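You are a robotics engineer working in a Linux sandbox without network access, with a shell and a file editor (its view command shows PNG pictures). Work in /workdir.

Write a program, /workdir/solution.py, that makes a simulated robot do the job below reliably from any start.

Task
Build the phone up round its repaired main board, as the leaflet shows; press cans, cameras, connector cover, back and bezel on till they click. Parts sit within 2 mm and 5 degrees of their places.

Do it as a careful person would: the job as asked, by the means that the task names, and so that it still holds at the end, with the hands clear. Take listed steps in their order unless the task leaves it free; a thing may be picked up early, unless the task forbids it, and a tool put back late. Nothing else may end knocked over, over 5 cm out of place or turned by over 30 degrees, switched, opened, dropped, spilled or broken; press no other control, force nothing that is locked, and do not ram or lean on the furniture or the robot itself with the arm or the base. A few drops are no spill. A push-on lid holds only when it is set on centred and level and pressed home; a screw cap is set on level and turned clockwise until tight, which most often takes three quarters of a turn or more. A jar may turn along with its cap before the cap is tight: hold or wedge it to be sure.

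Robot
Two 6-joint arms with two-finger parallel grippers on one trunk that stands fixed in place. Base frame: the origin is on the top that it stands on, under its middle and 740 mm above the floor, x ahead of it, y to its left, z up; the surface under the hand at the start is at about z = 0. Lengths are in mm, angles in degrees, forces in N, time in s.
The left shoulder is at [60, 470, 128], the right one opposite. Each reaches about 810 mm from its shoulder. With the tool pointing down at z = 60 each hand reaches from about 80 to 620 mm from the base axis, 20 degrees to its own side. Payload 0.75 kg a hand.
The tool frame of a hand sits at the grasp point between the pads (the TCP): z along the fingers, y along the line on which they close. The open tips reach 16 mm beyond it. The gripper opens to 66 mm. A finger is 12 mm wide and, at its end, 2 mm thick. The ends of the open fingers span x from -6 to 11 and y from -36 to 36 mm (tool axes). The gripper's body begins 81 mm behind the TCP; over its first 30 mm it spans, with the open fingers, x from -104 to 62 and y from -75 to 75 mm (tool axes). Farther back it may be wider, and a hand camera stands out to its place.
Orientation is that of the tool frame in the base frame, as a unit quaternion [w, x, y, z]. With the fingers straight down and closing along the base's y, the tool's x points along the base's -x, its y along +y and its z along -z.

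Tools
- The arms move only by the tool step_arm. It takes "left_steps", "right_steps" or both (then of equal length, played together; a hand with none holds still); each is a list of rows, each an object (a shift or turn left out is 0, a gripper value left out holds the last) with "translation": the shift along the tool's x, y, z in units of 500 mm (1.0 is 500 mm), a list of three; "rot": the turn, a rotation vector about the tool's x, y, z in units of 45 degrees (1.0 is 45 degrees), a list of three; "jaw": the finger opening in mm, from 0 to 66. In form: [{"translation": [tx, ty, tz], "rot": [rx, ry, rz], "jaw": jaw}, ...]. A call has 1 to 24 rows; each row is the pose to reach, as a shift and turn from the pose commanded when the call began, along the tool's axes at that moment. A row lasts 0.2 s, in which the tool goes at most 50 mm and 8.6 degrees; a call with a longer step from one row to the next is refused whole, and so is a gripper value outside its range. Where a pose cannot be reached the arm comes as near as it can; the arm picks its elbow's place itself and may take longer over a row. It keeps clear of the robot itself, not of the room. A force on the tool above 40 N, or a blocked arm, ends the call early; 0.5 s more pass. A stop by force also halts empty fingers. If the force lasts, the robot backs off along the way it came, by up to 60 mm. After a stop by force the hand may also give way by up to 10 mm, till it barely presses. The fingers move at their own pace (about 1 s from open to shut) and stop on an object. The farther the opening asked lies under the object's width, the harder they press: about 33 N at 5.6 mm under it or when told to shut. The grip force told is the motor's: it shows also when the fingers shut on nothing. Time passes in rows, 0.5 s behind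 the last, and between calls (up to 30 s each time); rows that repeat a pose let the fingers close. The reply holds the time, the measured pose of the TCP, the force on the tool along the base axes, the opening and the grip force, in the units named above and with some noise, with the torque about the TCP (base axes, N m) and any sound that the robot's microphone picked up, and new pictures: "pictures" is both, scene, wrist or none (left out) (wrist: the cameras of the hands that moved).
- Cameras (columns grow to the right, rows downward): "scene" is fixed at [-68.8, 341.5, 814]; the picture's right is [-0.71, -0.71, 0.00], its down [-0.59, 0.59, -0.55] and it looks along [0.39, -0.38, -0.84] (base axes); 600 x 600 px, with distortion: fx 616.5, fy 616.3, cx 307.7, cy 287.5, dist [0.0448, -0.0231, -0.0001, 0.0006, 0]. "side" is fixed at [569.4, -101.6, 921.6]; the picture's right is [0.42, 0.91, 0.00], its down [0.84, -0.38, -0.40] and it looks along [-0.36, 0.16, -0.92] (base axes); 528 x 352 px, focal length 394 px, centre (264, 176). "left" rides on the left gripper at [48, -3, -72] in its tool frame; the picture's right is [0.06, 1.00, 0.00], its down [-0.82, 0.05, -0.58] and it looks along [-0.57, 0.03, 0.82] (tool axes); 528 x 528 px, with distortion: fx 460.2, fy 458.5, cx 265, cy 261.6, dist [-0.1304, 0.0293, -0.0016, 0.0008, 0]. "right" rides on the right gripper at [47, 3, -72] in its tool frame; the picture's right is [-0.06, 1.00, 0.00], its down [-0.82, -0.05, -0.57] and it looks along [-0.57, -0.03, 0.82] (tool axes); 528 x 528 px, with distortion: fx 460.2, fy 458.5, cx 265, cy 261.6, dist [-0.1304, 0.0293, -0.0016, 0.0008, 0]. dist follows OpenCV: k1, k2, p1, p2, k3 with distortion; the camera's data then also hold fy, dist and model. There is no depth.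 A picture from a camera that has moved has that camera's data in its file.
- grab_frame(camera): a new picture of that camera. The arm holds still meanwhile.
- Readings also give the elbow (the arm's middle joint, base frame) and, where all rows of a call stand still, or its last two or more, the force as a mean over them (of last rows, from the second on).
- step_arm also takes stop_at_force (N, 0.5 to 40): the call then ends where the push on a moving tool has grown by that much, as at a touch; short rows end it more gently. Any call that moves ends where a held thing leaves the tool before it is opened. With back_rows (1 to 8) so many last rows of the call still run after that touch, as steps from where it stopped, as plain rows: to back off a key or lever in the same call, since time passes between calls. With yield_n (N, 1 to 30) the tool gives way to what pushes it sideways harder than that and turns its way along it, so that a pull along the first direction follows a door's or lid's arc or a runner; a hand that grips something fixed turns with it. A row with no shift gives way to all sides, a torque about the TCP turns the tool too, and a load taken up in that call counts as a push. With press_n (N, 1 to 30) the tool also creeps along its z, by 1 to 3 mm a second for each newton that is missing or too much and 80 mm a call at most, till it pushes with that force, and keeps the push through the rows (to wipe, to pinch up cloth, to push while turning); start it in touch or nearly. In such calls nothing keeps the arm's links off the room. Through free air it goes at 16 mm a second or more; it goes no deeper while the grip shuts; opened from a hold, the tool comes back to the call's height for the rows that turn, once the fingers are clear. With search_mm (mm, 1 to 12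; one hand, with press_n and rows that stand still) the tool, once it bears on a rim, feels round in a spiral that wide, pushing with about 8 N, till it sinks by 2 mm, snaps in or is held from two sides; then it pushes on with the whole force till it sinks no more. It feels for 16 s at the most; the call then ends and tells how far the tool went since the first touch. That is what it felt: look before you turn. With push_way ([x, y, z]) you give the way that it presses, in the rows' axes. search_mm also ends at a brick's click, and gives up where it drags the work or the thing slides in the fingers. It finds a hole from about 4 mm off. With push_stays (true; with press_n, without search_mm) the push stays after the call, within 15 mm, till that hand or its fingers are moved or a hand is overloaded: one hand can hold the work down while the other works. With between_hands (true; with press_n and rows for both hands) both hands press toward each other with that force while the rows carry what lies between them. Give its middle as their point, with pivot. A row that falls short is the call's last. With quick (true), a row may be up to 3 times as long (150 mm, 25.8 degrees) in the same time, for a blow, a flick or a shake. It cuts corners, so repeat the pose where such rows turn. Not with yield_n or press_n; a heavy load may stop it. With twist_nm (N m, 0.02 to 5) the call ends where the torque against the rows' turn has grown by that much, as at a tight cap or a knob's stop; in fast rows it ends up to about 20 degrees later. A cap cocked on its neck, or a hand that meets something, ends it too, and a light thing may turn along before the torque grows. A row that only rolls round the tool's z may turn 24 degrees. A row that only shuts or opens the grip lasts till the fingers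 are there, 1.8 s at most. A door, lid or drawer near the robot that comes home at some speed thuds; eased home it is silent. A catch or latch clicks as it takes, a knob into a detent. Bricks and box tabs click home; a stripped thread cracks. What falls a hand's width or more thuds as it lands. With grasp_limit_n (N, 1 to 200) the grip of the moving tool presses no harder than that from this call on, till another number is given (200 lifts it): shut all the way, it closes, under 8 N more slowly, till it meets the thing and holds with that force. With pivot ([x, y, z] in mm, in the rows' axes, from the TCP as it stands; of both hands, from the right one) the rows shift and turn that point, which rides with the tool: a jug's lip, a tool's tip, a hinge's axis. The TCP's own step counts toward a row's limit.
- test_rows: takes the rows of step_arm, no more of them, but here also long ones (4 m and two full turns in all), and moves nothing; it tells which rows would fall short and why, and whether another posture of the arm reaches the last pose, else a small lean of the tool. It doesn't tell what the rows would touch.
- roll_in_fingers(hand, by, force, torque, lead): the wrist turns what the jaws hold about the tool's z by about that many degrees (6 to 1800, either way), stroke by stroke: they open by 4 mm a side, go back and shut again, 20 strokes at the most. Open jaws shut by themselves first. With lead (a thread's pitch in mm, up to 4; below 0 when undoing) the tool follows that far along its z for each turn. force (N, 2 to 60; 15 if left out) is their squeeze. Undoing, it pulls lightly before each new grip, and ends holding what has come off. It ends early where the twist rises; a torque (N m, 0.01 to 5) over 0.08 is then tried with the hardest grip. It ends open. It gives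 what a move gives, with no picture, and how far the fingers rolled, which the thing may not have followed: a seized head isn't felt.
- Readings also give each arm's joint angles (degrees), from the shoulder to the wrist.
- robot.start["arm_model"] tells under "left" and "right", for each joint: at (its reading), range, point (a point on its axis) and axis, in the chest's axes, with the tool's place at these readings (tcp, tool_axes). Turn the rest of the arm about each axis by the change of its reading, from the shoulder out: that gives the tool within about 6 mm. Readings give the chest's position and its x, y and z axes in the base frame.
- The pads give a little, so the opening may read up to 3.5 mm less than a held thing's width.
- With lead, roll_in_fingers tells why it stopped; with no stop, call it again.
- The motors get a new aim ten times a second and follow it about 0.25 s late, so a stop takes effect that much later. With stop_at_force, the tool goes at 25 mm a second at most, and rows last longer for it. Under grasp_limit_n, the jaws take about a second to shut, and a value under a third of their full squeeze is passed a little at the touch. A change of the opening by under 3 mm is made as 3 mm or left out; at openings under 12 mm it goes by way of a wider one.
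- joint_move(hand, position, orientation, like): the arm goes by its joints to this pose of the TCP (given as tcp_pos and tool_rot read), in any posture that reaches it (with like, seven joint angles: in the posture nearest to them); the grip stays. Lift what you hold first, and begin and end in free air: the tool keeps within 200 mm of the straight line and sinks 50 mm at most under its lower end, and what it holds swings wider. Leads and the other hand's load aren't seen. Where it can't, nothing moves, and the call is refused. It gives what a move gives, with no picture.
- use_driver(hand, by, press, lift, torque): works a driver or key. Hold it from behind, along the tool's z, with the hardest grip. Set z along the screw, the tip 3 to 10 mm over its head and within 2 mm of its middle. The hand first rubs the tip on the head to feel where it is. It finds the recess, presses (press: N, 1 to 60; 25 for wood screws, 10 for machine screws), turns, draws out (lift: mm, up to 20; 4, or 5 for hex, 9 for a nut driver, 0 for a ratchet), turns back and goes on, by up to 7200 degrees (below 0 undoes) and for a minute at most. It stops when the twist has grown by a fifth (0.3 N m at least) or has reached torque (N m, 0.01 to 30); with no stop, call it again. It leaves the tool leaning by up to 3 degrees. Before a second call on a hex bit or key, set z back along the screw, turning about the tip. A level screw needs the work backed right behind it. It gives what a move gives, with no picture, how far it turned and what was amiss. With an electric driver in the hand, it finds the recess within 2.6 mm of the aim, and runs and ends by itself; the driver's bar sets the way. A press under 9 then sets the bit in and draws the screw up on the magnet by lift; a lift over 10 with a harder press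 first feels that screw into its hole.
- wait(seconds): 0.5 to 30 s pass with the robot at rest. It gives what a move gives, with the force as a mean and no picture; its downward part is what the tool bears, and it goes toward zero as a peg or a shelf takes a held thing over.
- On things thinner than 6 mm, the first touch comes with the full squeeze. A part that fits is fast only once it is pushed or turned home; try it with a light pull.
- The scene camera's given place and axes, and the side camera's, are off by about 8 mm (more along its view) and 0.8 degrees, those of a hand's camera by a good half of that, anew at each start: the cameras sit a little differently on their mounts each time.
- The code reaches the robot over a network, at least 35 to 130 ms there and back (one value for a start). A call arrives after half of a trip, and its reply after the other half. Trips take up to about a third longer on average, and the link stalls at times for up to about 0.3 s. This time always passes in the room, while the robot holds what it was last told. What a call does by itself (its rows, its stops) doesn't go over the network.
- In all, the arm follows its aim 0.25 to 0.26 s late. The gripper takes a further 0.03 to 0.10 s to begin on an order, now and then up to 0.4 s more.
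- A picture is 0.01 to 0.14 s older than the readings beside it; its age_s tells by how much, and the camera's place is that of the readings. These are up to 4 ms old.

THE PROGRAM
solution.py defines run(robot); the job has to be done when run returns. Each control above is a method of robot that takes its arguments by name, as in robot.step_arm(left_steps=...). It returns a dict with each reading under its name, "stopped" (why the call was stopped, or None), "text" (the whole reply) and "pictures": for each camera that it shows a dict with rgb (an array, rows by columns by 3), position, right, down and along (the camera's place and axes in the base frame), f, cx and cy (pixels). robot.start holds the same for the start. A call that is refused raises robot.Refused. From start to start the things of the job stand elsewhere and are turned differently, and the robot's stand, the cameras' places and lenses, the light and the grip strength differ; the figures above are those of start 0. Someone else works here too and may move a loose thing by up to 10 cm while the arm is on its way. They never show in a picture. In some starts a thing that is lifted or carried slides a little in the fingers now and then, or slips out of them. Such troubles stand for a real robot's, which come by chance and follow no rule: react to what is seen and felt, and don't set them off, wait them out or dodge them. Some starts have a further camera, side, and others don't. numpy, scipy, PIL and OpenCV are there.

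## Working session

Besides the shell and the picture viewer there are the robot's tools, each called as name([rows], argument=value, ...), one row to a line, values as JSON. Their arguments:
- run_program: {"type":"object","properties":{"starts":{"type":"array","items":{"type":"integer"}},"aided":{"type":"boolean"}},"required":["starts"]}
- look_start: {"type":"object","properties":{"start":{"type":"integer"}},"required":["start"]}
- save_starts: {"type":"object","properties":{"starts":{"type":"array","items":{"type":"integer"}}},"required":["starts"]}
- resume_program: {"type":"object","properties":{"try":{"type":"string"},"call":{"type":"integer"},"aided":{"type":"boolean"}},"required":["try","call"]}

Start 0 reads:
clock: 0.0
left_tcp_pos: [362.4, 280.7, 261.8]
left_tool_rot: [-0.003, 0.001, 1.0, 0.003]
left_force: [-0.3, -0.5, -0.6]
left_moment: [-0.01, 0.0, -0.03]
left_opening: 66.0
left_gripper_force: 0.0
left_joint angles: [32.1, 0.2, 0.0, 83.4, -0.1, 97.0, 31.9]
left_elbow: [110.9, 438.1, 428.0]
right_tcp_pos: [282.1, -67.4, 256.0]
right_tool_rot: [-0.002, 0.0, 1.0, -0.006]
right_force: [-0.2, -0.2, 0.8]
right_moment: [0.04, 0.0, 0.0]
right_opening: 66.0
right_gripper_force: 0.0
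right_joint angles: [61.1, 23.0, 0.0, 52.6, 0.0, 105.2, 61.1]
right_elbow: [142.9, -319.0, 381.2]
chest position: [-0.2, -0.0, 127.9]
chest axes: [[1.0, -0.0002, 0.0], [0.0002, 1.0, 0.0], [0.0, 0.0, 1.0]]
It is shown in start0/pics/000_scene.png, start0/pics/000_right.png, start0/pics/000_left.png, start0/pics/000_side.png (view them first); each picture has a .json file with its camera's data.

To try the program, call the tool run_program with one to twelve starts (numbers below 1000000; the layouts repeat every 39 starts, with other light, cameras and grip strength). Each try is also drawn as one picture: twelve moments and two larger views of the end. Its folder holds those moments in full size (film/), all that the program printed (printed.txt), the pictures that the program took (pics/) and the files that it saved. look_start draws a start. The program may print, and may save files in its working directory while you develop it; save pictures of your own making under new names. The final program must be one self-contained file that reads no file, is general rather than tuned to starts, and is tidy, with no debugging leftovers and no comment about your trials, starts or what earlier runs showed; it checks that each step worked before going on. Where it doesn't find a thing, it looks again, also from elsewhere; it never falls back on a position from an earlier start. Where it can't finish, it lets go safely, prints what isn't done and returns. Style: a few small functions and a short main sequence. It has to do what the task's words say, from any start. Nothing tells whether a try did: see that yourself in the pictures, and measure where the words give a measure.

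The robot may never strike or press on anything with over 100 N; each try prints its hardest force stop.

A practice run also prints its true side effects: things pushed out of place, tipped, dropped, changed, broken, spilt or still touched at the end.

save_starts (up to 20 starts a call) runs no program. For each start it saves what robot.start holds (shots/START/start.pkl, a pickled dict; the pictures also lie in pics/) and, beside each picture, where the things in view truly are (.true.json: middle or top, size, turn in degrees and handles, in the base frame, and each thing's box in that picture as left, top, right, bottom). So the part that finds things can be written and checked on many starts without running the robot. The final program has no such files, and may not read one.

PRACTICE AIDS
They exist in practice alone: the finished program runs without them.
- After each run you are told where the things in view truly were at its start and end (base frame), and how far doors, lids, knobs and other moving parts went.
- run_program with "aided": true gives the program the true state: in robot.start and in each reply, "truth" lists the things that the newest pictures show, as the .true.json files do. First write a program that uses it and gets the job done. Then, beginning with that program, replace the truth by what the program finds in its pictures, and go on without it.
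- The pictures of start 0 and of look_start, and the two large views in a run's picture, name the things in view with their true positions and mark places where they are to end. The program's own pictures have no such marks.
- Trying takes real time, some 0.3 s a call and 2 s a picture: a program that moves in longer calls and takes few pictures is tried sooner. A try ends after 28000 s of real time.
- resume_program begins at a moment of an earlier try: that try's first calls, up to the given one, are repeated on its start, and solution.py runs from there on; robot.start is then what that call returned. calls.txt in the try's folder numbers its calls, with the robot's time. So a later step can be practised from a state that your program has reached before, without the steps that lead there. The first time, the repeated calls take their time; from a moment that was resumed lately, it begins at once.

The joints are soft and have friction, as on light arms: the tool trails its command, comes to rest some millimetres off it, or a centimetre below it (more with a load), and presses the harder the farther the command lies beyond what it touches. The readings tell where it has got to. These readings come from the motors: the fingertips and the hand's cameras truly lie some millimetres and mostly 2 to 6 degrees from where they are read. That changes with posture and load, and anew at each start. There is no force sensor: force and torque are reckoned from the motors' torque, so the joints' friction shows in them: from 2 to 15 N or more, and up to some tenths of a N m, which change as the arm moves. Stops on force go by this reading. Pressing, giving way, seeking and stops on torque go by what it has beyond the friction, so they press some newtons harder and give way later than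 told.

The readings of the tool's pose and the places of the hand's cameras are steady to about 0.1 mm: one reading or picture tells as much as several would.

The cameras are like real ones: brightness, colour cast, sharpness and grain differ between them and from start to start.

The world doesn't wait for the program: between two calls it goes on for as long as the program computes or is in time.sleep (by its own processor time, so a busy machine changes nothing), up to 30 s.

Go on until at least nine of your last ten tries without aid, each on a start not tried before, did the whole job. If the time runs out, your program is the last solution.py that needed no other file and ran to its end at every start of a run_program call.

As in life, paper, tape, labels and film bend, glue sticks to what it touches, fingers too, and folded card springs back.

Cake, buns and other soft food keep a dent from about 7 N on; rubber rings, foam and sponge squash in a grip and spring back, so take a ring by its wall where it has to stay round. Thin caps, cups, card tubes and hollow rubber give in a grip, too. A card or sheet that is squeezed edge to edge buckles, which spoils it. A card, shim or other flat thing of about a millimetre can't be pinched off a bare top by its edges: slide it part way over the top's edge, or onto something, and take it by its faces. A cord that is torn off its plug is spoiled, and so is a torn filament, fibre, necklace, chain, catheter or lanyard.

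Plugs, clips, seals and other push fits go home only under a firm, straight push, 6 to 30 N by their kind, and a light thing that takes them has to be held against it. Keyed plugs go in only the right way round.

```bash
cd /workdir; ls -laR . | head -50; cat start0/pics/*.json | head -300; nproc; free -g; python3 -c "import cv2, scipy, numpy, sys; print(cv2.__version__, scipy.__version__, numpy.__version__, sys.version)"
```

```text
.:
total 16
drwxr-xr-x  4 agent agent 4096 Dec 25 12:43 .
drwxr-xr-x 22 root  root  4096 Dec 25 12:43 ..
drwxr-xr-x  2 agent agent 4096 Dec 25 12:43 pics
drwxr-xr-x  3 agent agent 4096 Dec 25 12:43 start0

./pics:
total 8
drwxr-xr-x 2 agent agent 4096 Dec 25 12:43 .
drwxr-xr-x 4 agent agent 4096 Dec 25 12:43 ..

./start0:
total 12
drwxr-xr-x 3 agent agent 4096 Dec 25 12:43 .
drwxr-xr-x 4 agent agent 4096 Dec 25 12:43 ..
drwxr-xr-x 2 agent agent 4096 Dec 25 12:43 pics

./start0/pics:
total 1548
drwxr-xr-x 2 agent agent   4096 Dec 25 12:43 .
drwxr-xr-x 3 agent agent   4096 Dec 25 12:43 ..
-rw-r--r-- 1 agent agent    273 Jan  1  1970 000_left.json
-rw-r--r-- 1 agent agent 413703 Jan  1  1970 000_left.png
-rw-r--r-- 1 agent agent    275 Jan  1  1970 000_right.json
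-rw-r--r-- 1 agent agent 354881 Jan  1  1970 000_right.png
-rw-r--r-- 1 agent agent    274 Jan  1  1970 000_scene.json
-rw-r--r-- 1 agent agent 515607 Jan  1  1970 000_scene.png
-rw-r--r-- 1 agent agent    194 Jan  1  1970 000_side.json
-rw-r--r-- 1 agent agent 268853 Jan  1  1970 000_side.png
{"position": [314.2, 277.2, 332.9], "right": [-0.0582, 0.9982, 0.0084], "down": [0.8206, 0.043, 0.5698], "along": [0.5684, 0.0401, -0.8217], "f": 460.2, "cx": 265.0, "cy": 261.6, "fy": 458.5, "dist": [-0.1304, 0.0293, -0.0016, 0.0008, 0], "model": "radial", "age_s": 0.105}{"position": [234.6, -63.3, 327.9], "right": [0.0593, 0.9982, -0.0116], "down": [0.8203, -0.042, 0.5704], "along": [0.5688, -0.0433, -0.8213], "f": 460.2, "cx": 265.0, "cy": 261.6, "fy": 458.5, "dist": [-0.1304, 0.0293, -0.0016, 0.0008, 0], "model": "radial", "age_s": 0.081}{"position": [-68.8, 341.5, 814.0], "right": [-0.7056, -0.7086, 0.0], "down": [-0.5941, 0.5915, -0.5451], "along": [0.3863, -0.3846, -0.8384], "f": 616.5, "cx": 307.7, "cy": 287.5, "fy": 616.3, "dist": [0.0448, -0.0231, -0.0001, 0.0006, 0], "model": "radial", "age_s": 0.09}{"position": [569.4, -101.6, 921.6], "right": [0.4162, 0.9093, 0.0], "down": [0.8354, -0.3823, -0.395], "along": [-0.3592, 0.1644, -0.9187], "f": 394.3, "cx": 264.0, "cy": 176.0, "age_s": 0.095}2
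               total        used        free      shared  buff/cache   available
Mem:               3           0           3           0           0           3
Swap:              0           0           0
4.12.0 1.16.1 2.3.5 3.13.15 (main, Aug  5 2026, 12:25:43) [GCC 15.3.0]
```

View /workdir/start0/pics/000_scene.png

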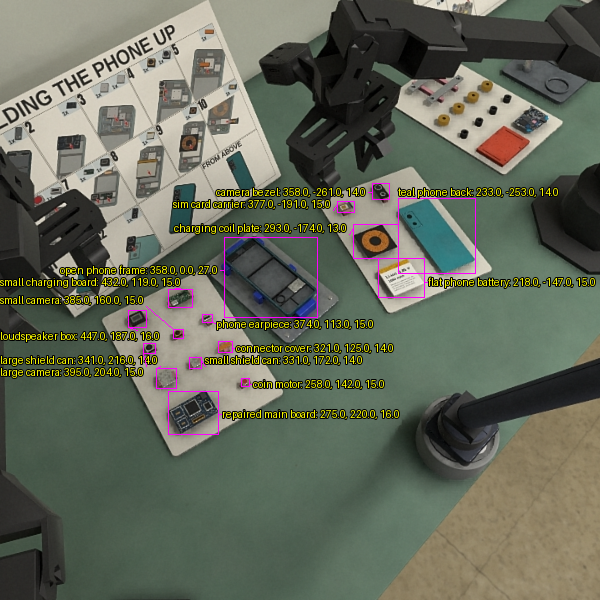

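View /workdir/start0/pics/000_right.png

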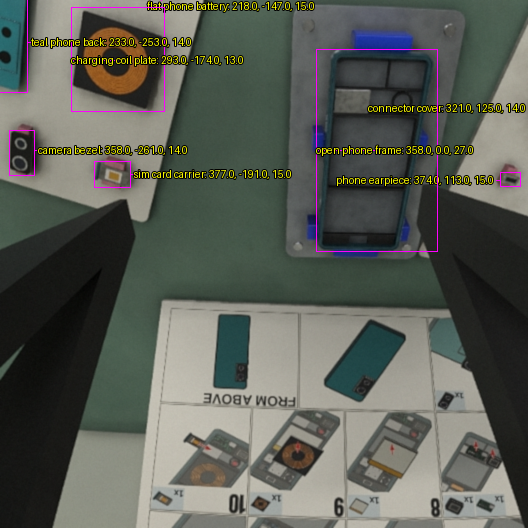

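View /workdir/start0/pics/000_left.png

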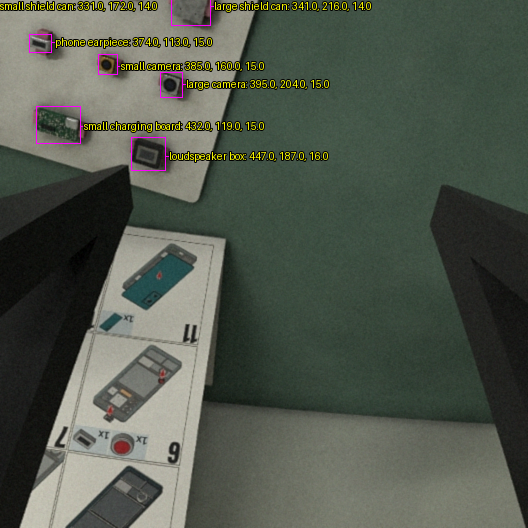

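View /workdir/start0/pics/000_side.png

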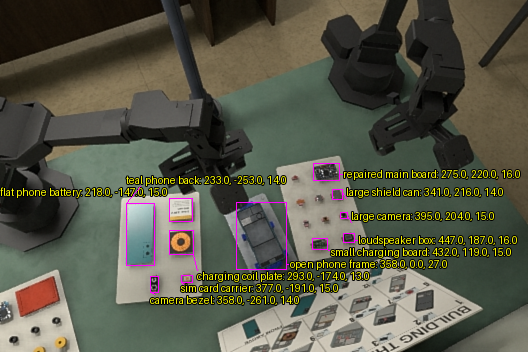

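save_starts(starts=[0,1,2,3,4,5,6,7,8,9,10,11,12,13,14,15,16,17,18,19])

```text
shots/0: start.pkl, pics/000_scene.true.json, pics/000_right.true.json, pics/000_left.true.json, pics/000_side.true.json
shots/1: start.pkl, pics/000_scene.true.json, pics/000_right.true.json, pics/000_left.true.json, pics/000_side.true.json
shots/2: start.pkl, pics/000_scene.true.json, pics/000_right.true.json, pics/000_left.true.json, pics/000_side.true.json
shots/3: start.pkl, pics/000_scene.true.json, pics/000_right.true.json, pics/000_left.true.json, pics/000_side.true.json
shots/4: start.pkl, pics/000_scene.true.json, pics/000_right.true.json, pics/000_left.true.json, pics/000_side.true.json
shots/5: start.pkl, pics/000_scene.true.json, pics/000_right.true.json, pics/000_left.true.json, pics/000_side.true.json
shots/6: start.pkl, pics/000_scene.true.json, pics/000_right.true.json, pics/000_left.true.json, pics/000_side.true.json
shots/7: start.pkl, pics/000_scene.true.json, pics/000_right.true.json, pics/000_left.true.json, pics/000_side.true.json
shots/8: start.pkl, pics/000_scene.true.json, pics/000_right.true.json, pics/000_left.true.json, pics/000_side.true.json
shots/9: start.pkl, pics/000_scene.true.json, pics/000_right.true.json, pics/000_left.true.json, pics/000_side.true.json
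shots/10: start.pkl, pics/000_scene.true.json, pics/000_right.true.json, pics/000_left.true.json, pics/000_side.true.json
shots/11: start.pkl, pics/000_scene.true.json, pics/000_right.true.json, pics/000_left.true.json, pics/000_side.true.json
shots/12: start.pkl, pics/000_scene.true.json, pics/000_right.true.json, pics/000_left.true.json, pics/000_side.true.json
shots/13: start.pkl, pics/000_scene.true.json, pics/000_right.true.json, pics/000_left.true.json, pics/000_side.true.json
shots/14: start.pkl, pics/000_scene.true.json, pics/000_right.true.json, pics/000_left.true.json, pics/000_side.true.json
shots/15: start.pkl, pics/000_scene.true.json, pics/000_right.true.json, pics/000_left.true.json, pics/000_side.true.json
shots/16: start.pkl, pics/000_scene.true.json, pics/000_right.true.json, pics/000_left.true.json, pics/000_side.true.json
shots/17: start.pkl, pics/000_scene.true.json, pics/000_right.true.json, pics/000_left.true.json, pics/000_side.true.json
shots/18: start.pkl, pics/000_scene.true.json, pics/000_right.true.json, pics/000_left.true.json, pics/000_side.true.json
shots/19: start.pkl, pics/000_scene.true.json, pics/000_right.true.json, pics/000_left.true.json, pics/000_side.true.json
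```

save_starts(starts=[20,21,22,23,24,25,26,27,28,29,30,31,32,33,34,35,36,37,38])

```text
shots/20: start.pkl, pics/000_scene.true.json, pics/000_right.true.json, pics/000_left.true.json, pics/000_side.true.json
shots/21: start.pkl, pics/000_scene.true.json, pics/000_right.true.json, pics/000_left.true.json, pics/000_side.true.json
shots/22: start.pkl, pics/000_scene.true.json, pics/000_right.true.json, pics/000_left.true.json, pics/000_side.true.json
shots/23: start.pkl, pics/000_scene.true.json, pics/000_right.true.json, pics/000_left.true.json, pics/000_side.true.json
shots/24: start.pkl, pics/000_scene.true.json, pics/000_right.true.json, pics/000_left.true.json, pics/000_side.true.json
shots/25: start.pkl, pics/000_scene.true.json, pics/000_right.true.json, pics/000_left.true.json, pics/000_side.true.json
shots/26: start.pkl, pics/000_scene.true.json, pics/000_right.true.json, pics/000_left.true.json, pics/000_side.true.json
shots/27: start.pkl, pics/000_scene.true.json, pics/000_right.true.json, pics/000_left.true.json, pics/000_side.true.json
shots/28: start.pkl, pics/000_scene.true.json, pics/000_right.true.json, pics/000_left.true.json, pics/000_side.true.json
shots/29: start.pkl, pics/000_scene.true.json, pics/000_right.true.json, pics/000_left.true.json, pics/000_side.true.json
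shots/30: start.pkl, pics/000_scene.true.json, pics/000_right.true.json, pics/000_left.true.json, pics/000_side.true.json
shots/31: start.pkl, pics/000_scene.true.json, pics/000_right.true.json, pics/000_left.true.json, pics/000_side.true.json
shots/32: start.pkl, pics/000_scene.true.json, pics/000_right.true.json, pics/000_left.true.json, pics/000_side.true.json
shots/33: start.pkl, pics/000_scene.true.json, pics/000_right.true.json, pics/000_left.true.json, pics/000_side.true.json
shots/34: start.pkl, pics/000_scene.true.json, pics/000_right.true.json, pics/000_left.true.json, pics/000_side.true.json
shots/35: start.pkl, pics/000_scene.true.json, pics/000_right.true.json, pics/000_left.true.json, pics/000_side.true.json
shots/36: start.pkl, pics/000_scene.true.json, pics/000_right.true.json, pics/000_left.true.json, pics/000_side.true.json
shots/37: start.pkl, pics/000_scene.true.json, pics/000_right.true.json, pics/000_left.true.json, pics/000_side.true.json
shots/38: start.pkl, pics/000_scene.true.json, pics/000_right.true.json, pics/000_left.true.json, pics/000_side.true.json
```

```bash
cd /workdir; ls shots/0 shots/0/pics; python3 -c "
import json
t=json.load(open('shots/0/pics/000_scene.true.json'))
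print(type(t))
for x in (t if isinstance(t,list) else t.items()): print(x)
import pickle
s=pickle.load(open('shots/0/start.pkl','rb'))
for k,v in s.items():
    if k=='pictures': print(k, {a:list(b.keys()) for a,b in v.items()})
    else: print(k, v)
"
```

```text
shots/0:
pics
start.pkl

shots/0/pics:
000_left.json
000_left.png
000_left.true.json
000_right.json
000_right.png
000_right.true.json
000_scene.json
000_scene.png
000_scene.true.json
000_side.json
000_side.png
000_side.true.json
<class 'dict'>
('time_s', 0.0)
('things', [{'name': 'repaired main board', 'centre': [275.0, 220.0, 16.0], 'size': [57.0, 38.0, 5.0], 'yaw': -103.0, 'tilt': 0, 'foot_top_z': [13.0, 18.0], 'box': [168, 391, 218, 434]}, {'name': 'phone earpiece', 'centre': [374.0, 113.0, 15.0], 'size': [13.0, 7.0, 4.0], 'yaw': -103.0, 'tilt': 0, 'foot_top_z': [13.0, 17.0], 'box': [202, 314, 212, 322]}, {'name': 'coin motor', 'centre': [258.0, 142.0, 15.0], 'size': [10.0, 10.0, 4.0], 'yaw': -103.0, 'tilt': 0, 'foot_top_z': [13.0, 17.0], 'box': [241, 378, 249, 386]}, {'name': 'loudspeaker box', 'centre': [447.0, 187.0, 16.0], 'size': [22.0, 19.0, 5.0], 'yaw': -103.0, 'tilt': 0, 'foot_top_z': [13.0, 18.0], 'box': [128, 310, 146, 327]}, {'name': 'small charging board', 'centre': [432.0, 119.0, 15.0], 'size': [32.0, 19.0, 4.0], 'yaw': -103.0, 'tilt': 0, 'foot_top_z': [13.0, 17.0], 'box': [168, 289, 192, 307]}, {'name': 'flat phone battery', 'centre': [218.0, -147.0, 15.0], 'size': [54.0, 52.0, 4.0], 'yaw': -110.0, 'tilt': 0, 'foot_top_z': [13.0, 17.0], 'box': [378, 258, 424, 297]}, {'name': 'charging coil plate', 'centre': [293.0, -174.0, 13.0], 'size': [54.0, 52.0, 1.0], 'yaw': -110.0, 'tilt': 0, 'foot_top_z': [13.0, 14.0], 'box': [353, 224, 398, 258]}, {'name': 'sim card carrier', 'centre': [377.0, -191.0,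 15.0], 'size': [25.0, 15.0, 3.0], 'yaw': -110.0, 'tilt': 0, 'foot_top_z': [13.0, 16.0], 'box': [337, 201, 354, 212]}, {'name': 'large shield can', 'centre': [341.0, 216.0, 14.0], 'size': [20.0, 22.0, 2.0], 'yaw': -103.0, 'tilt': 0, 'foot_top_z': [13.0, 15.0], 'box': [156, 368, 176, 388]}, {'name': 'small shield can', 'centre': [331.0, 172.0, 14.0], 'size': [12.0, 14.0, 2.0], 'yaw': -103.0, 'tilt': 0, 'foot_top_z': [13.0, 15.0], 'box': [189, 357, 201, 368]}, {'name': 'connector cover', 'centre': [321.0, 125.0, 14.0], 'size': [20.0, 7.0, 2.0], 'yaw': -103.0, 'tilt': 0, 'foot_top_z': [13.0, 15.0], 'box': [218, 341, 232, 352]}, {'name': 'large camera', 'centre': [395.0, 204.0, 15.0], 'size': [12.0, 12.0, 5.0], 'yaw': -103.0, 'tilt': 0, 'foot_top_z': [13.0, 18.0], 'box': [143, 343, 155, 353]}, {'name': 'small camera', 'centre': [385.0, 160.0, 15.0], 'size': [10.0, 10.0, 4.0], 'yaw': -103.0, 'tilt': 0, 'foot_top_z': [13.0, 17.0], 'box': [173, 329, 183, 338]}, {'name': 'teal phone back', 'centre': [233.0, -253.0, 14.0], 'size': [60.0, 144.0, 2.0], 'yaw': -110.0, 'tilt': 0, 'foot_top_z': [13.0, 15.0], 'box': [398, 198, 475, 273]}, {'name': 'camera bezel', 'centre': [358.0, -261.0, 14.0], 'size': [17.0, 33.0, 2.0], 'yaw': -110.0, 'tilt': 0, 'foot_top_z': [13.0, 15.0], 'box': [372, 183, 389, 199]}, {'name': 'open phone frame', 'centre': [358.0, 0.0, 27.0], 'size': [64.0, 148.0, 10.0], 'yaw': -90.0, 'tilt': 0, 'foot_top_z': [22.0, 32.0], 'box': [224, 237, 317, 317]}])
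stopped None
text clock: 0.0
left_tcp_pos: [362.4, 280.7, 261.8]
left_tool_rot: [-0.003, 0.001, 1.0, 0.003]
left_force: [-0.3, -0.5, -0.6]
left_moment: [-0.01, 0.0, -0.03]
left_opening: 66.0
left_gripper_force: 0.0
left_joint angles: [32.1, 0.2, 0.0, 83.4, -0.1, 97.0, 31.9]
left_elbow: [110.9, 438.1, 428.0]
right_tcp_pos: [282.1, -67.4, 256.0]
right_tool_rot: [-0.002, 0.0, 1.0, -0.006]
right_force: [-0.2, -0.2, 0.8]
right_moment: [0.04, 0.0, 0.0]
right_opening: 66.0
right_gripper_force: 0.0
right_joint angles: [61.1, 23.0, 0.0, 52.6, 0.0, 105.2, 61.1]
right_elbow: [142.9, -319.0, 381.2]
chest position: [-0.2, -0.0, 127.9]
chest axes: [[1.0, -0.0002, 0.0], [0.0002, 1.0, 0.0], [0.0, 0.0, 1.0]]
clock 0.0
left_tcp_pos [362.4, 280.7, 261.8]
left_tool_rot [-0.003, 0.001, 1.0, 0.003]
left_force [-0.3, -0.5, -0.6]
left_moment [-0.01, 0.0, -0.03]
left_opening 66.0
left_gripper_force 0.0
left_joint angles [32.1, 0.2, 0.0, 83.4, -0.1, 97.0, 31.9]
left_elbow [110.9, 438.1, 428.0]
right_tcp_pos [282.1, -67.4, 256.0]
right_tool_rot [-0.002, 0.0, 1.0, -0.006]
right_force [-0.2, -0.2, 0.8]
right_moment [0.04, 0.0, 0.0]
right_opening 66.0
right_gripper_force 0.0
right_joint angles [61.1, 23.0, 0.0, 52.6, 0.0, 105.2, 61.1]
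right_elbow [142.9, -319.0, 381.2]
chest position [-0.2, -0.0, 127.9]
chest axes [[1.0, -0.0002, 0.0], [0.0002, 1.0, 0.0], [0.0, 0.0, 1.0]]
pictures {'scene': ['position', 'right', 'down', 'along', 'f', 'cx', 'cy', 'fy', 'dist', 'model', 'age_s', 'rgb'], 'right': ['position', 'right', 'down', 'along', 'f', 'cx', 'cy', 'fy', 'dist', 'model', 'age_s', 'rgb'], 'left': ['position', 'right', 'down', 'along', 'f', 'cx', 'cy', 'fy', 'dist', 'model', 'age_s', 'rgb'], 'side': ['position', 'right', 'down', 'along', 'f', 'cx', 'cy', 'age_s', 'rgb']}
arm_model {'left': {'at': [32.11, 0.16, 0.0, 83.4, -0.15, 97.0, 31.92], 'range': [[-175.0, 175.0], [-104.0, 70.0], [0.0, 0.0], [2.0, 178.0], [-175.0, 175.0], [-105.0, 126.0], [-175.0, 175.0]], 'point': [[60.0, 470.0, -48.0], [60.0, 470.0, 0.0], [60.0, 470.0, 0.0], [111.2, 437.9, 299.9], [279.5, 332.2, 322.3], [363.7, 279.4, 333.5], [362.9, 280.2, 228.7]], 'axis': [[0.0, 0.0, -1.0], [0.5316, 0.847, 0.0], [0.0, 0.0, 0.0], [0.5316, 0.847, 0.0], [-0.8417, 0.5282, -0.1121], [0.5313, 0.8472, 0.0026], [0.007, -0.0074, 0.9999]], 'slides': [False, False, False, False, False, False, False], 'tcp': [362.4, 280.9, 133.7], 'tool_axes': [[-1.0, 0.0022, 0.0062], [0.0023, 1.0, 0.0074], [-0.0062, 0.0074, -1.0]]}, 'right': {'at': [61.14, 22.98, 0.0, 52.61, 0.0, 105.18, 61.1], 'range': [[-175.0, 175.0], [-104.0, 70.0], [0.0, 0.0], [2.0, 178.0], [-175.0, 175.0], [-105.0, 126.0], [-175.0, 175.0]], 'point': [[60.0, -470.0, -48.0], [60.0, -470.0, 0.0], [60.0, -470.0, 0.0], [143.0, -319.4, 253.0], [236.5, -149.8, 302.7], [283.3, -64.9, 327.6], [282.6, -66.2, 222.9]], 'axis': [[0.0, 0.0, 1.0], [-0.8758, 0.4827, 0.0], [0.0, 0.0, 0.0], [-0.8758, 0.4827, 0.0], [0.4675, 0.8482, 0.2489], [-0.8758, 0.4827, 0.0], [-0.0064, -0.0118, -0.9999]], 'slides': [False, False,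 False, False, False, False, False], 'tcp': [282.0, -67.3, 127.9], 'tool_axes': [[-1.0, 0.0001, 0.0056], [0.0001, 0.9999, -0.0118], [-0.0056, -0.0118, -0.9999]]}}
```

```bash
cd /workdir; mkdir -p dev; cat > dev/truths.py <<'E'
import json,pickle,numpy as np
def truth(s):
    d={}
    for c in ('scene','side','left','right'):
        try: t=json.load(open(f'/workdir/shots/{s}/pics/000_{c}.true.json'))
        except: continue
        for x in t['things']: d.setdefault(x['name'],x)
    return d
def start(s): return pickle.load(open(f'/workdir/shots/{s}/start.pkl','rb'))
E
python3 -c "
import sys; sys.path.insert(0,'dev')
from truths import *
names=set()
for s in range(39):
    d=truth(s); st=start(s); names|=set(d)
    g=lambda n:(tuple(int(v) for v in d[n]['centre']),int(d[n]['yaw'])) if n in d else None
    print(s,len(d),g('open phone frame'),g('repaired main board'),g('teal phone back'),list(st['pictures']),[int(v) for v in st['pictures']['scene']['position']],st['pictures']['scene']['rgb'].shape[:2],int(st['pictures']['scene']['f']),st['pictures']['left']['rgb'].shape[:2],int(st['pictures']['left']['f']))
print(names)
"
python3 -c "
import cv2,numpy as np,sys
sys.path.insert(0,'dev')
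from truths import *
ims=[start(s)['pictures']['scene']['rgb'] for s in range(1,7)]
ims=[cv2.resize(i,(600,600)) for i in ims]
cv2.imwrite('dev/m.png',np.vstack([np.hstack(ims[:3]),np.hstack(ims[3:])])[:,:,::-1])
"
```

```text
0 16 ((358, 0, 27), -90) ((275, 220, 16), -103) ((233, -253, 14), -110) ['scene', 'right', 'left', 'side'] [-68, 341, 814] (600, 600) 616 (528, 528) 460
1 16 ((308, 0, 27), -90) ((245, 223, 16), -103) ((271, -269, 14), -102) ['scene', 'right', 'left', 'side'] [-235, 480, 576] (600, 600) 766 (528, 528) 460
2 16 ((308, -50, 27), -90) ((119, 145, 16), -68) ((281, -318, 14), -105) ['scene', 'right', 'left', 'side'] [-177, 424, 820] (600, 600) 694 (528, 528) 460
3 16 ((308, -50, 27), -90) ((154, 217, 16), -116) ((267, -296, 14), -106) ['scene', 'right', 'left', 'side'] [-349, 445, 583] (600, 600) 721 (528, 528) 460
4 16 ((308, -50, 27), -90) ((163, 141, 16), -78) ((219, -267, 14), -87) ['scene', 'right', 'left', 'side'] [-334, 818, 763] (600, 600) 826 (528, 528) 460
5 16 ((308, -50, 27), -90) ((215, 150, 16), -91) ((232, -275, 14), -81) ['scene', 'right', 'left', 'side'] [-108, 327, 806] (600, 600) 710 (528, 528) 460
6 16 ((308, -50, 27), -90) ((180, 167, 16), -82) ((235, -334, 14), -72) ['scene', 'right', 'left', 'side'] [-79, 446, 750] (600, 600) 631 (528, 528) 460
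7 16 ((358, -50, 27), -90) ((219, 160, 16), -95) ((246, -296, 14), -102) ['scene', 'right', 'left', 'side'] [491, 489, 811] (600, 600) 644 (528, 528) 460
8 16 ((308, -50, 27), -90) ((187, 149, 16), -68) ((193, -288, 14), -118) ['scene', 'right', 'left', 'side'] [-165, 537, 638] (600, 600) 689 (528, 528) 460
9 16 ((308, -50, 27), -90) ((178, 158, 16), -86) ((205, -269, 14), -91) ['scene', 'right', 'left', 'side'] [9, 510, 753] (600, 600) 770 (528, 528) 460
10 16 ((358, 0, 27), -90) ((238, 176, 16), -78) ((308, -238, 14), -82) ['scene', 'right', 'left', 'side'] [-142, 449, 677] (600, 600) 784 (528, 528) 460
11 16 ((308, -50, 27), -90) ((149, 185, 16), -101) ((285, -280, 14), -78) ['scene', 'right', 'left', 'side'] [-190, 431, 741] (600, 600) 743 (528, 528) 460
12 16 ((358, 0, 27), -90) ((213, 243, 16), -105) ((245, -226, 14), -81) ['scene', 'right', 'left', 'side'] [-48, 500, 874] (600, 600) 783 (528, 528) 460
13 16 ((308, -50, 27), -90) ((188, 224, 16), -101) ((198, -264, 14), -86) ['scene', 'right', 'left', 'side'] [-270, 385, 692] (600, 600) 785 (528, 528) 460
14 16 ((358, -50, 27), -90) ((287, 202, 16), -91) ((317, -314, 14), -63) ['scene', 'right', 'left', 'side'] [573, 543, 643] (600, 600) 578 (528, 528) 460
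15 16 ((308, -50, 27), -90) ((196, 154, 16), -70) ((269, -258, 14), -96) ['scene', 'right', 'left', 'side'] [518, 543, 657] (600, 600) 710 (528, 528) 460
16 16 ((358, -50, 27), -90) ((260, 180, 16), -88) ((340, -272, 14), -86) ['scene', 'right', 'left', 'side'] [-202, 453, 621] (600, 600) 727 (528, 528) 460
17 16 ((308, -50, 27), -90) ((231, 229, 16), -115) ((302, -286, 14), -86) ['scene', 'right', 'left', 'side'] [-140, 458, 726] (600, 600) 764 (528, 528) 460
18 16 ((308, -50, 27), -90) ((219, 218, 16), -96) ((226, -315, 14), -93) ['scene', 'right', 'left', 'side'] [-226, 469, 645] (600, 600) 637 (528, 528) 460
19 16 None ((228, 138, 16), -93) ((244, -288, 14), -88) ['scene', 'right', 'left', 'side'] [11, -78, 963] (600, 600) 764 (528, 528) 460
20 16 ((358, 0, 27), -90) ((200, 190, 16), -75) ((328, -274, 14), -57) ['scene', 'right', 'left', 'side'] [-61, 450, 801] (600, 600) 701 (528, 528) 460
21 16 ((358, 0, 27), -90) ((165, 200, 16), -70) ((275, -261, 14), -57) ['scene', 'right', 'left', 'side'] [570, 547, 733] (600, 600) 648 (528, 528) 460
22 16 ((308, 0, 27), -90) ((106, 213, 16), -99) ((291, -267, 14), -71) ['scene', 'right', 'left', 'side'] [-332, 596, 630] (600, 600) 798 (528, 528) 460
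23 16 ((358, -50, 27), -90) ((169, 204, 16), -108) ((305, -275, 14), -93) ['scene', 'right', 'left', 'side'] [-94, 448, 797] (600, 600) 723 (528, 528) 460
24 16 ((308, -50, 27), -90) ((184, 196, 16), -106) ((224, -295, 14), -98) ['scene', 'right', 'left', 'side'] [-310, 363, 695] (600, 600) 792 (528, 528) 460
25 16 ((358, 0, 27), -90) ((255, 249, 16), -110) ((341, -293, 14), -69) ['scene', 'right', 'left', 'side'] [334, 645, 672] (600, 600) 657 (528, 528) 460
26 16 None ((210, 206, 16), -108) ((175, -304, 14), -86) ['scene', 'right', 'left', 'side'] [-195, 467, 656] (600, 600) 727 (528, 528) 460
27 16 ((308, -50, 27), -90) ((147, 187, 16), -90) ((269, -264, 14), -101) ['scene', 'right', 'left', 'side'] [-230, 505, 622] (600, 600) 766 (528, 528) 460
28 16 ((308, -50, 27), -90) ((217, 177, 16), -87) ((275, -313, 14), -78) ['scene', 'right', 'left', 'side'] [-7, 447, 791] (600, 600) 791 (528, 528) 460
29 16 ((308, -50, 27), -90) ((224, 171, 16), -64) ((196, -246, 14), -93) ['scene', 'right', 'left', 'side'] [475, 714, 456] (600, 600) 634 (528, 528) 460
30 16 ((308, -50, 27), -90) ((180, 172, 16), -90) ((183, -287, 14), -86) ['scene', 'right', 'left', 'side'] [-225, 443, 702] (600, 600) 706 (528, 528) 460
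31 16 ((308, -50, 27), -90) ((180, 137, 16), -69) ((294, -310, 14), -78) ['scene', 'right', 'left', 'side'] [-366, 519, 331] (600, 600) 826 (528, 528) 460
32 16 None ((152, 257, 16), -116) ((206, -222, 14), -82) ['scene', 'right', 'left', 'side'] [-195, -470, 947] (600, 600) 799 (528, 528) 460
33 16 ((358, 0, 27), -90) ((238, 225, 16), -91) ((234, -215, 14), -115) ['scene', 'right', 'left', 'side'] [-191, 442, 698] (600, 600) 667 (528, 528) 460
34 16 ((308, -50, 27), -90) ((193, 200, 16), -87) ((208, -312, 14), -112) ['scene', 'right', 'left', 'side'] [-12, 183, 960] (600, 600) 605 (528, 528) 460
35 16 ((308, -50, 27), -90) ((247, 247, 16), -121) ((258, -289, 14), -71) ['scene', 'right', 'left', 'side'] [-83, 440, 775] (600, 600) 677 (528, 528) 460
36 16 ((358, -50, 27), -90) ((268, 154, 16), -95) ((296, -306, 14), -110) ['scene', 'right', 'left', 'side'] [-165, 418, 677] (600, 600) 721 (528, 528) 460
37 16 ((308, -50, 27), -90) ((250, 222, 16), -119) ((302, -309, 14), -75) ['scene', 'right', 'left', 'side'] [-176, 604, 462] (600, 600) 773 (528, 528) 460
38 16 ((308, -50, 27), -90) ((204, 130, 16), -58) ((249, -306, 14), -87) ['scene', 'right', 'left', 'side'] [313, -733, 636] (600, 600) 733 (528, 528) 460
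{'thumb nut', 'teal phone back', 'connector cover', 'flat phone battery', 'sim card carrier', 'small camera', 'phone earpiece', 'large shield can', 'camera bezel', 'small parts board', 'coin motor', 'open phone frame', 'loudspeaker box', 'large camera', 'small shield can', 'small charging board', 'repaired main board', 'charging coil plate'}
```

View /workdir/dev/m.png

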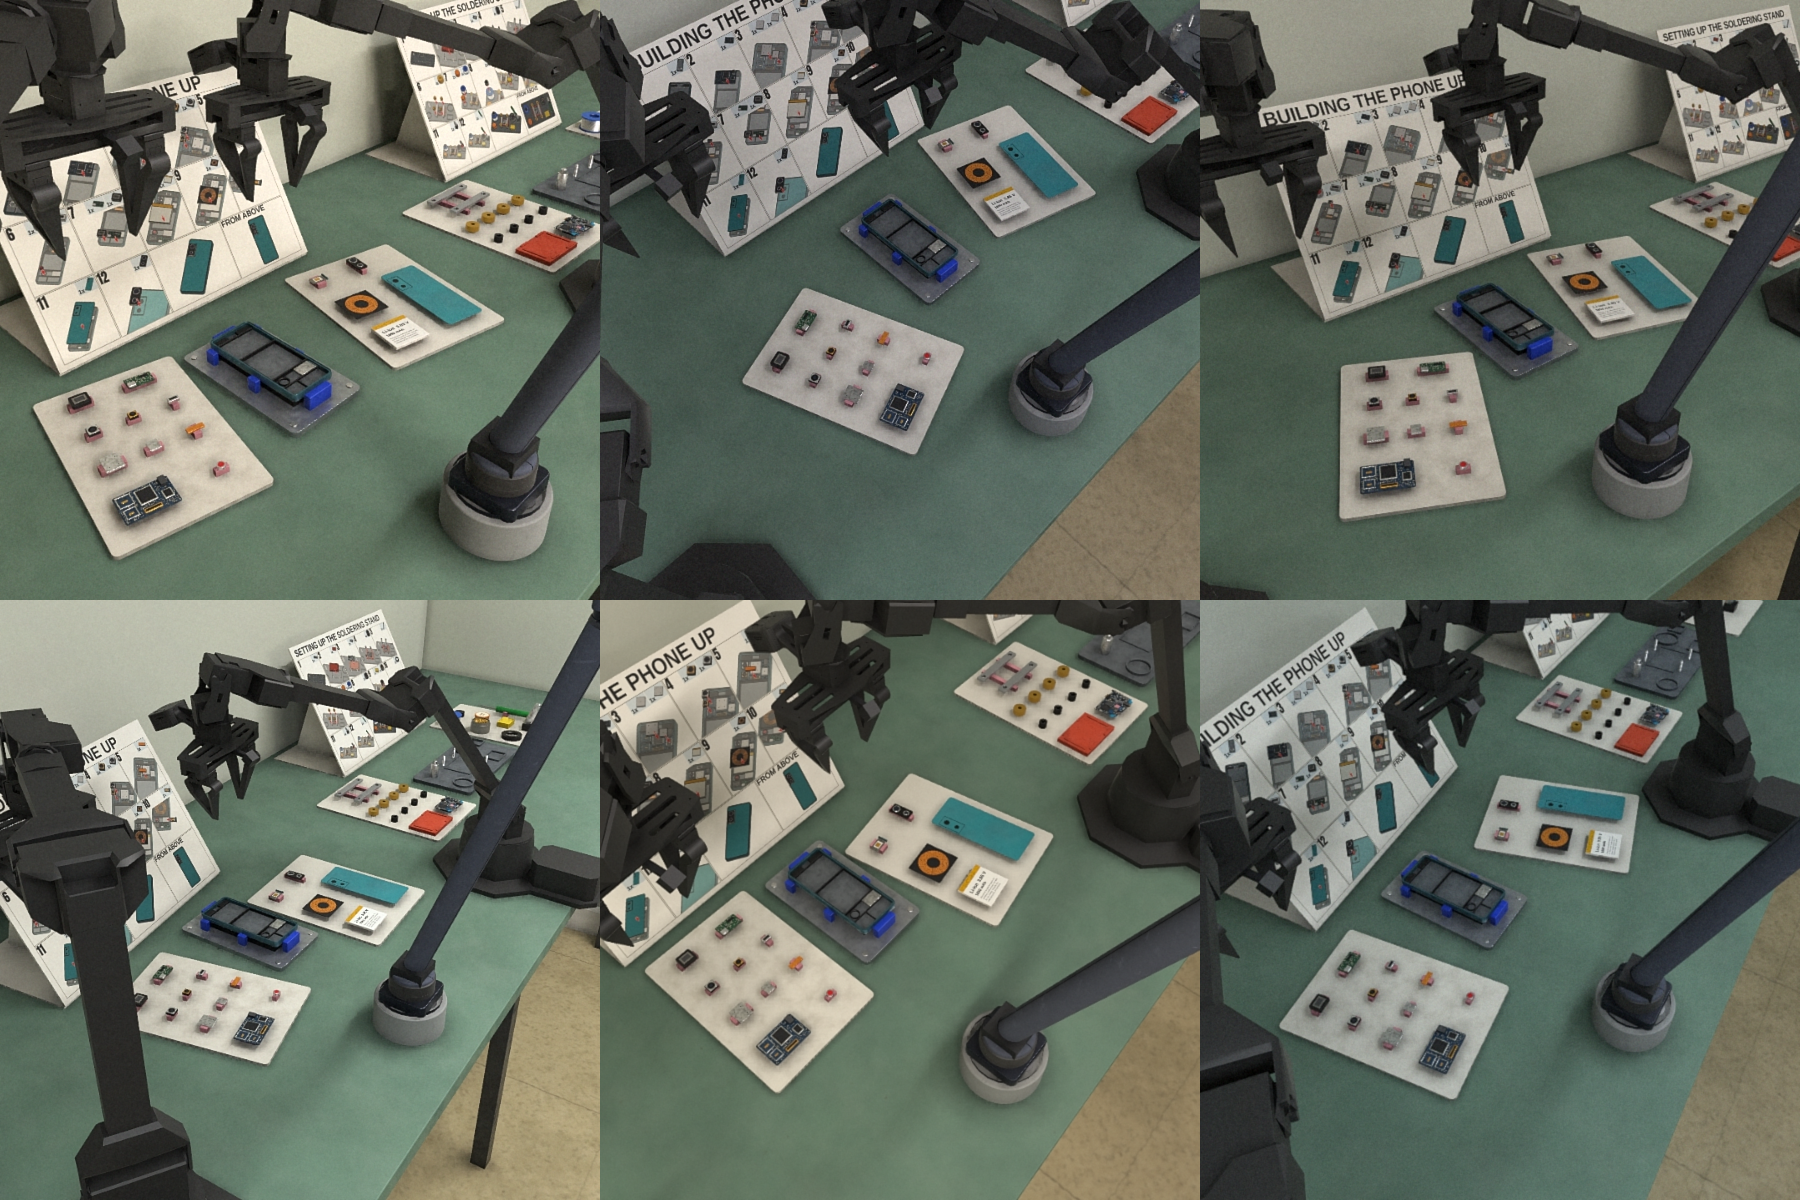

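```bash
cd /workdir; python3 -c "
import sys; sys.path.insert(0,'dev')
from truths import *
L=['repaired main board','phone earpiece','coin motor','loudspeaker box','small charging board','large shield can','small shield can','connector cover','large camera','small camera']
R=['teal phone back','flat phone battery','charging coil plate','sim card carrier','camera bezel']
for G in (L,R):
  out={n:[] for n in G}
  for s in range(39):
    d=truth(s)
    o=d[G[0]]; a=np.radians(o['yaw']); Rm=np.array([[np.cos(a),np.sin(a)],[-np.sin(a),np.cos(a)]])
    for n in G:
        if n in d: out[n].append(list(Rm@(np.array(d[n]['centre'][:2])-o['centre'][:2]))+[d[n]['yaw']-o['yaw']]+d[n]['size']+d[n]['foot_top_z'])
  for n in G:
    a=np.array(out[n]); print(n,len(a),a.mean(0).round(1),a.std(0).round(1))
for s in (19,26,32): print({k:(v['centre'],v['size']) for k,v in truth(s).items() if k not in L+R})
for s in range(0,39,4):
  st=start(s); print(st['left_tcp_pos'],st['right_tcp_pos'],st['left_tool_rot'],st['chest position'],st['arm_model']['left']['point'][0], st['pictures']['left']['f'],st['pictures']['left'].get('dist'))
"

```

```text
repaired main board 39 [ 0.  0.  0. 57. 38.  5. 13. 18.] [0. 0. 0. 0. 0. 0. 0. 0.]
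phone earpiece 39 [ 82.9 120.1   0.   13.    7.    4.   13.   17. ] [0.7 0.5 0.  0.  0.  0.  0.  0. ]
coin motor 38 [80.   0.1  0.  10.  10.   4.  13.  17. ] [0.4 0.5 0.  0.  0.  0.  0.  0. ]
loudspeaker box 39 [ -5.2 175.    0.   22.   19.    5.   13.   18. ] [1.  0.4 0.  0.  0.  0.  0.  0. ]
small charging board 39 [ 64.9 175.2   0.   32.   19.    4.   13.   17. ] [1.  0.5 0.  0.  0.  0.  0.  0. ]
large shield can 39 [-9.9 65.1  0.  20.  22.   2.  13.  15. ] [0.6 0.5 0.  0.  0.  0.  0.  0. ]
small shield can 39 [35.  65.2  0.  12.  14.   2.  13.  15. ] [0.5 0.4 0.  0.  0.  0.  0.  0. ]
connector cover 39 [82.9 65.2  0.  20.   7.   2.  13.  15. ] [0.5 0.6 0.  0.  0.  0.  0.  0. ]
large camera 39 [-10.1 120.    0.   12.   12.    5.   13.   18. ] [0.7 0.4 0.  0.  0.  0.  0.  0. ]
small camera 39 [ 34.9 120.2   0.   10.   10.    4.   13.   17. ] [0.7 0.5 0.  0.  0.  0.  0.  0. ]
teal phone back 39 [  0.   0.   0.  60. 144.   2.  13.  15.] [0. 0. 0. 0. 0. 0. 0. 0.]
flat phone battery 39 [-95.1 -49.9   0.   54.   52.    4.   13.   17. ] [0.6 0.6 0.  0.  0.  0.  0.  0. ]
charging coil plate 39 [-95.  30.   0.  54.  52.   1.  13.  14.] [0.5 0.5 0.  0.  0.  0.  0.  0. ]
sim card carrier 39 [-106.9  115.     0.    25.    15.     3.    13.    16. ] [0.7 0.7 0.  0.  0.  0.  0.  0. ]
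camera bezel 39 [-34.9 120.    0.   17.   33.    2.   13.   15. ] [0.8 0.4 0.  0.  0.  0.  0.  0. ]
{'small parts board': ([311.0, 98.0, 7.0], [170.0, 250.0, 13.0])}
{'small parts board': ([280.0, 146.0, 7.0], [170.0, 250.0, 13.0])}
{'thumb nut': ([341.0, -477.0, 12.0], [22.0, 22.0, 13.0])}
[362.4, 280.7, 261.8] [282.1, -67.4, 256.0] [-0.003, 0.001, 1.0, 0.003] [-0.2, -0.0, 127.9] [60.0, 470.0, -48.0] 460.2 [-0.1304  0.0293 -0.0016  0.0008  0.    ]
[376.6, 256.5, 230.5] [348.9, -58.8, 228.2] [-0.004, 0.0, 1.0, 0.004] [0.1, 0.1, 128.0] [60.0, 470.0, -48.0] 460.2 [-0.1304  0.0293 -0.0016  0.0008  0.    ]
[397.2, 264.8, 230.5] [349.9, -53.5, 227.9] [-0.003, 0.001, 1.0, 0.004] [-0.2, -0.2, 128.2] [60.0, 470.0, -48.0] 460.2 [-0.1304  0.0293 -0.0016  0.0008  0.    ]
[368.2, 427.8, 307.7] [289.2, -19.2, 228.2] [-0.005, 0.001, 1.0, 0.001] [-0.1, 0.2, 128.1] [60.0, 470.0, -48.0] 460.2 [-0.1304  0.0293 -0.0016  0.0008  0.    ]
[335.8, 249.9, 256.7] [340.9, -96.6, 228.8] [-0.004, 0.001, 1.0, 0.004] [-0.1, 0.0, 128.0] [60.0, 470.0, -48.0] 460.2 [-0.1304  0.0293 -0.0016  0.0008  0.    ]
[317.1, 273.0, 267.5] [351.7, -43.9, 228.1] [-0.004, 0.001, 1.0, 0.003] [0.1, -0.0, 128.0] [60.0, 470.0, -48.0] 460.2 [-0.1304  0.0293 -0.0016  0.0008  0.    ]
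[325.5, 263.2, 231.1] [282.9, -65.6, 270.2] [-0.003, 0.001, 1.0, 0.003] [0.0, -0.1, 127.9] [60.0, 470.0, -48.0] 460.2 [-0.1304  0.0293 -0.0016  0.0008  0.    ]
[334.8, 251.2, 230.7] [351.7, -44.8, 228.3] [-0.004, 0.001, 1.0, 0.004] [-0.2, -0.1, 128.0] [60.0, 470.0, -48.0] 460.2 [-0.1304  0.0293 -0.0016  0.0008  0.    ]
[293.8, 298.8, 344.4] [396.3, -470.0, 204.4] [-0.004, -0.001, 1.0, 0.003] [-0.1, -0.2, 127.9] [60.0, 470.0, -48.0] 460.2 [-0.1304  0.0293 -0.0016  0.0008  0.    ]
[316.3, 160.6, 262.3] [329.4, -130.5, 230.1] [-0.004, 0.001, 1.0, 0.004] [0.0, 0.1, 128.1] [60.0, 470.0, -48.0] 460.2 [-0.1304  0.0293 -0.0016  0.0008  0.    ]
```

look_start(start=1)

```text
clock: 0.0
left_tcp_pos: [289.7, 204.4, 282.8]
left_tool_rot: [-0.003, 0.0, 1.0, 0.004]
left_force: [0.1, 0.0, 0.8]
left_moment: [-0.02, 0.04, 0.0]
left_opening: 66.1
left_gripper_force: 0.0
left_joint angles: [49.1, -0.2, 0.0, 79.8, 0.0, 101.1, 49.1]
left_elbow: [97.9, 426.1, 427.8]
right_tcp_pos: [351.5, -48.1, 231.2]
right_tool_rot: [-0.002, 0.0, 1.0, -0.003]
right_force: [1.1, 1.5, 0.8]
right_moment: [-0.02, 0.06, -0.01]
right_opening: 66.1
right_gripper_force: 0.0
right_joint angles: [55.4, 38.6, 0.0, 30.7, 0.0, 111.2, 55.3]
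right_elbow: [193.0, -277.9, 325.1]
chest position: [-0.1, -0.0, 128.2]
chest axes: [[1.0, -0.0002, 0.0], [0.0002, 1.0, 0.0], [0.0, 0.0, 1.0]]
pictures: runs/003_start1/pics/000_scene.png, runs/003_start1/pics/000_right.png, runs/003_start1/pics/000_left.png, runs/003_start1/pics/000_side.png
```

```bash
cd /workdir; cat > dev/lib0.py <<'E'
import numpy as np, cv2, pickle, time
from scipy.spatial.transform import Rotation as Rot
DOWN = np.diag([-1., 1., -1.])
def rz(a): return Rot.from_euler('z', a, degrees=True).as_matrix()
def ry(a): return Rot.from_euler('y', a, degrees=True).as_matrix()
def rx(a): return Rot.from_euler('x', a, degrees=True).as_matrix()
def qmat(q): return Rot.from_quat([q[1], q[2], q[3], q[0]]).as_matrix()
LOG=[]
class Arm:
    def __init__(s, robot, side):
        s.robot, s.side = robot, side
        s.take(robot.start); s.cp, s.cR = s.p.copy(), s.R.copy(); s.jaw = s.opening
    def take(s, r):
        s.r = r; s.p = np.array(r[s.side+'_tcp_pos'], float); s.R = qmat(r[s.side+'_tool_rot'])
        s.f = np.array(r[s.side+'_force'], float); s.opening = r[s.side+'_opening']; s.q = np.array(r[s.side+'_joint angles'])
    def move(s, p=None, R=None, jaw=None, step=40., turn=8., hold=0, tag='', **kw):
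        p = s.cp if p is None else np.array(p, float); R = s.cR if R is None else R
        if jaw is not None: s.jaw = jaw
        while True:
            d = s.cR.T @ (p - s.cp); w = Rot.from_matrix(s.cR.T @ R).as_rotvec(degrees=True)
            n = max(1, int(np.ceil(max(np.linalg.norm(d)/step, np.linalg.norm(w)/turn)-1e-6)))
            m = min(n, 24-hold)
            rows = [dict(translation=list(d*k/n/500), rot=list(w*k/n/45), jaw=s.jaw) for k in range(1, m+1)]
            last = m == n
            if last: rows += [rows[-1]]*hold
            k2 = dict(kw)
            if not last: k2.pop('pictures', None)
            r = s.robot.step_arm(**{s.side+'_steps': rows}, **k2)
            s.cp = s.cp + s.cR @ d*m/n; s.cR = s.cR @ Rot.from_rotvec(w*m/n, degrees=True).as_matrix()
            s.take(r); LOG.append(dict(tag=tag, side=s.side, cp=s.cp.copy(), cR=s.cR.copy(), r=r))
            if last or r['stopped']: return r
def dump(): pickle.dump(LOG, open('log.pkl','wb'))
E
cat > dev/e1.py <<'E'
def run(robot):
    L, R = Arm(robot,'left'), Arm(robot,'right')
    L.move([300,380,300],DOWN)
    n=np.array([-np.sin(np.radians(60)),0,np.cos(np.radians(60))]); u=np.array([np.cos(np.radians(60)),0,np.sin(np.radians(60))])
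    Rt=ry(-25)@DOWN
    for arm,ys in ((R,(-130,-45,40)),(L,(215,130))):
        arm.move([330,ys[0],260],Rt)
        for h in (240,150,60):
            for y in ys:
                cam=np.array([510,y,0])+u*h+n*185
                r=arm.move(cam-Rt@np.array([48,0,-72]),Rt,pictures='wrist',hold=1,tag='leaf')
                print(arm.side,arm.cp.round(1),arm.p,arm.f,r['stopped'])
        print(r['text'])
        arm.move([300,300 if arm is L else -300,280],DOWN)
    dump()
E
cat dev/lib0.py dev/e1.py > solution.py
```

```text
(no output)
```

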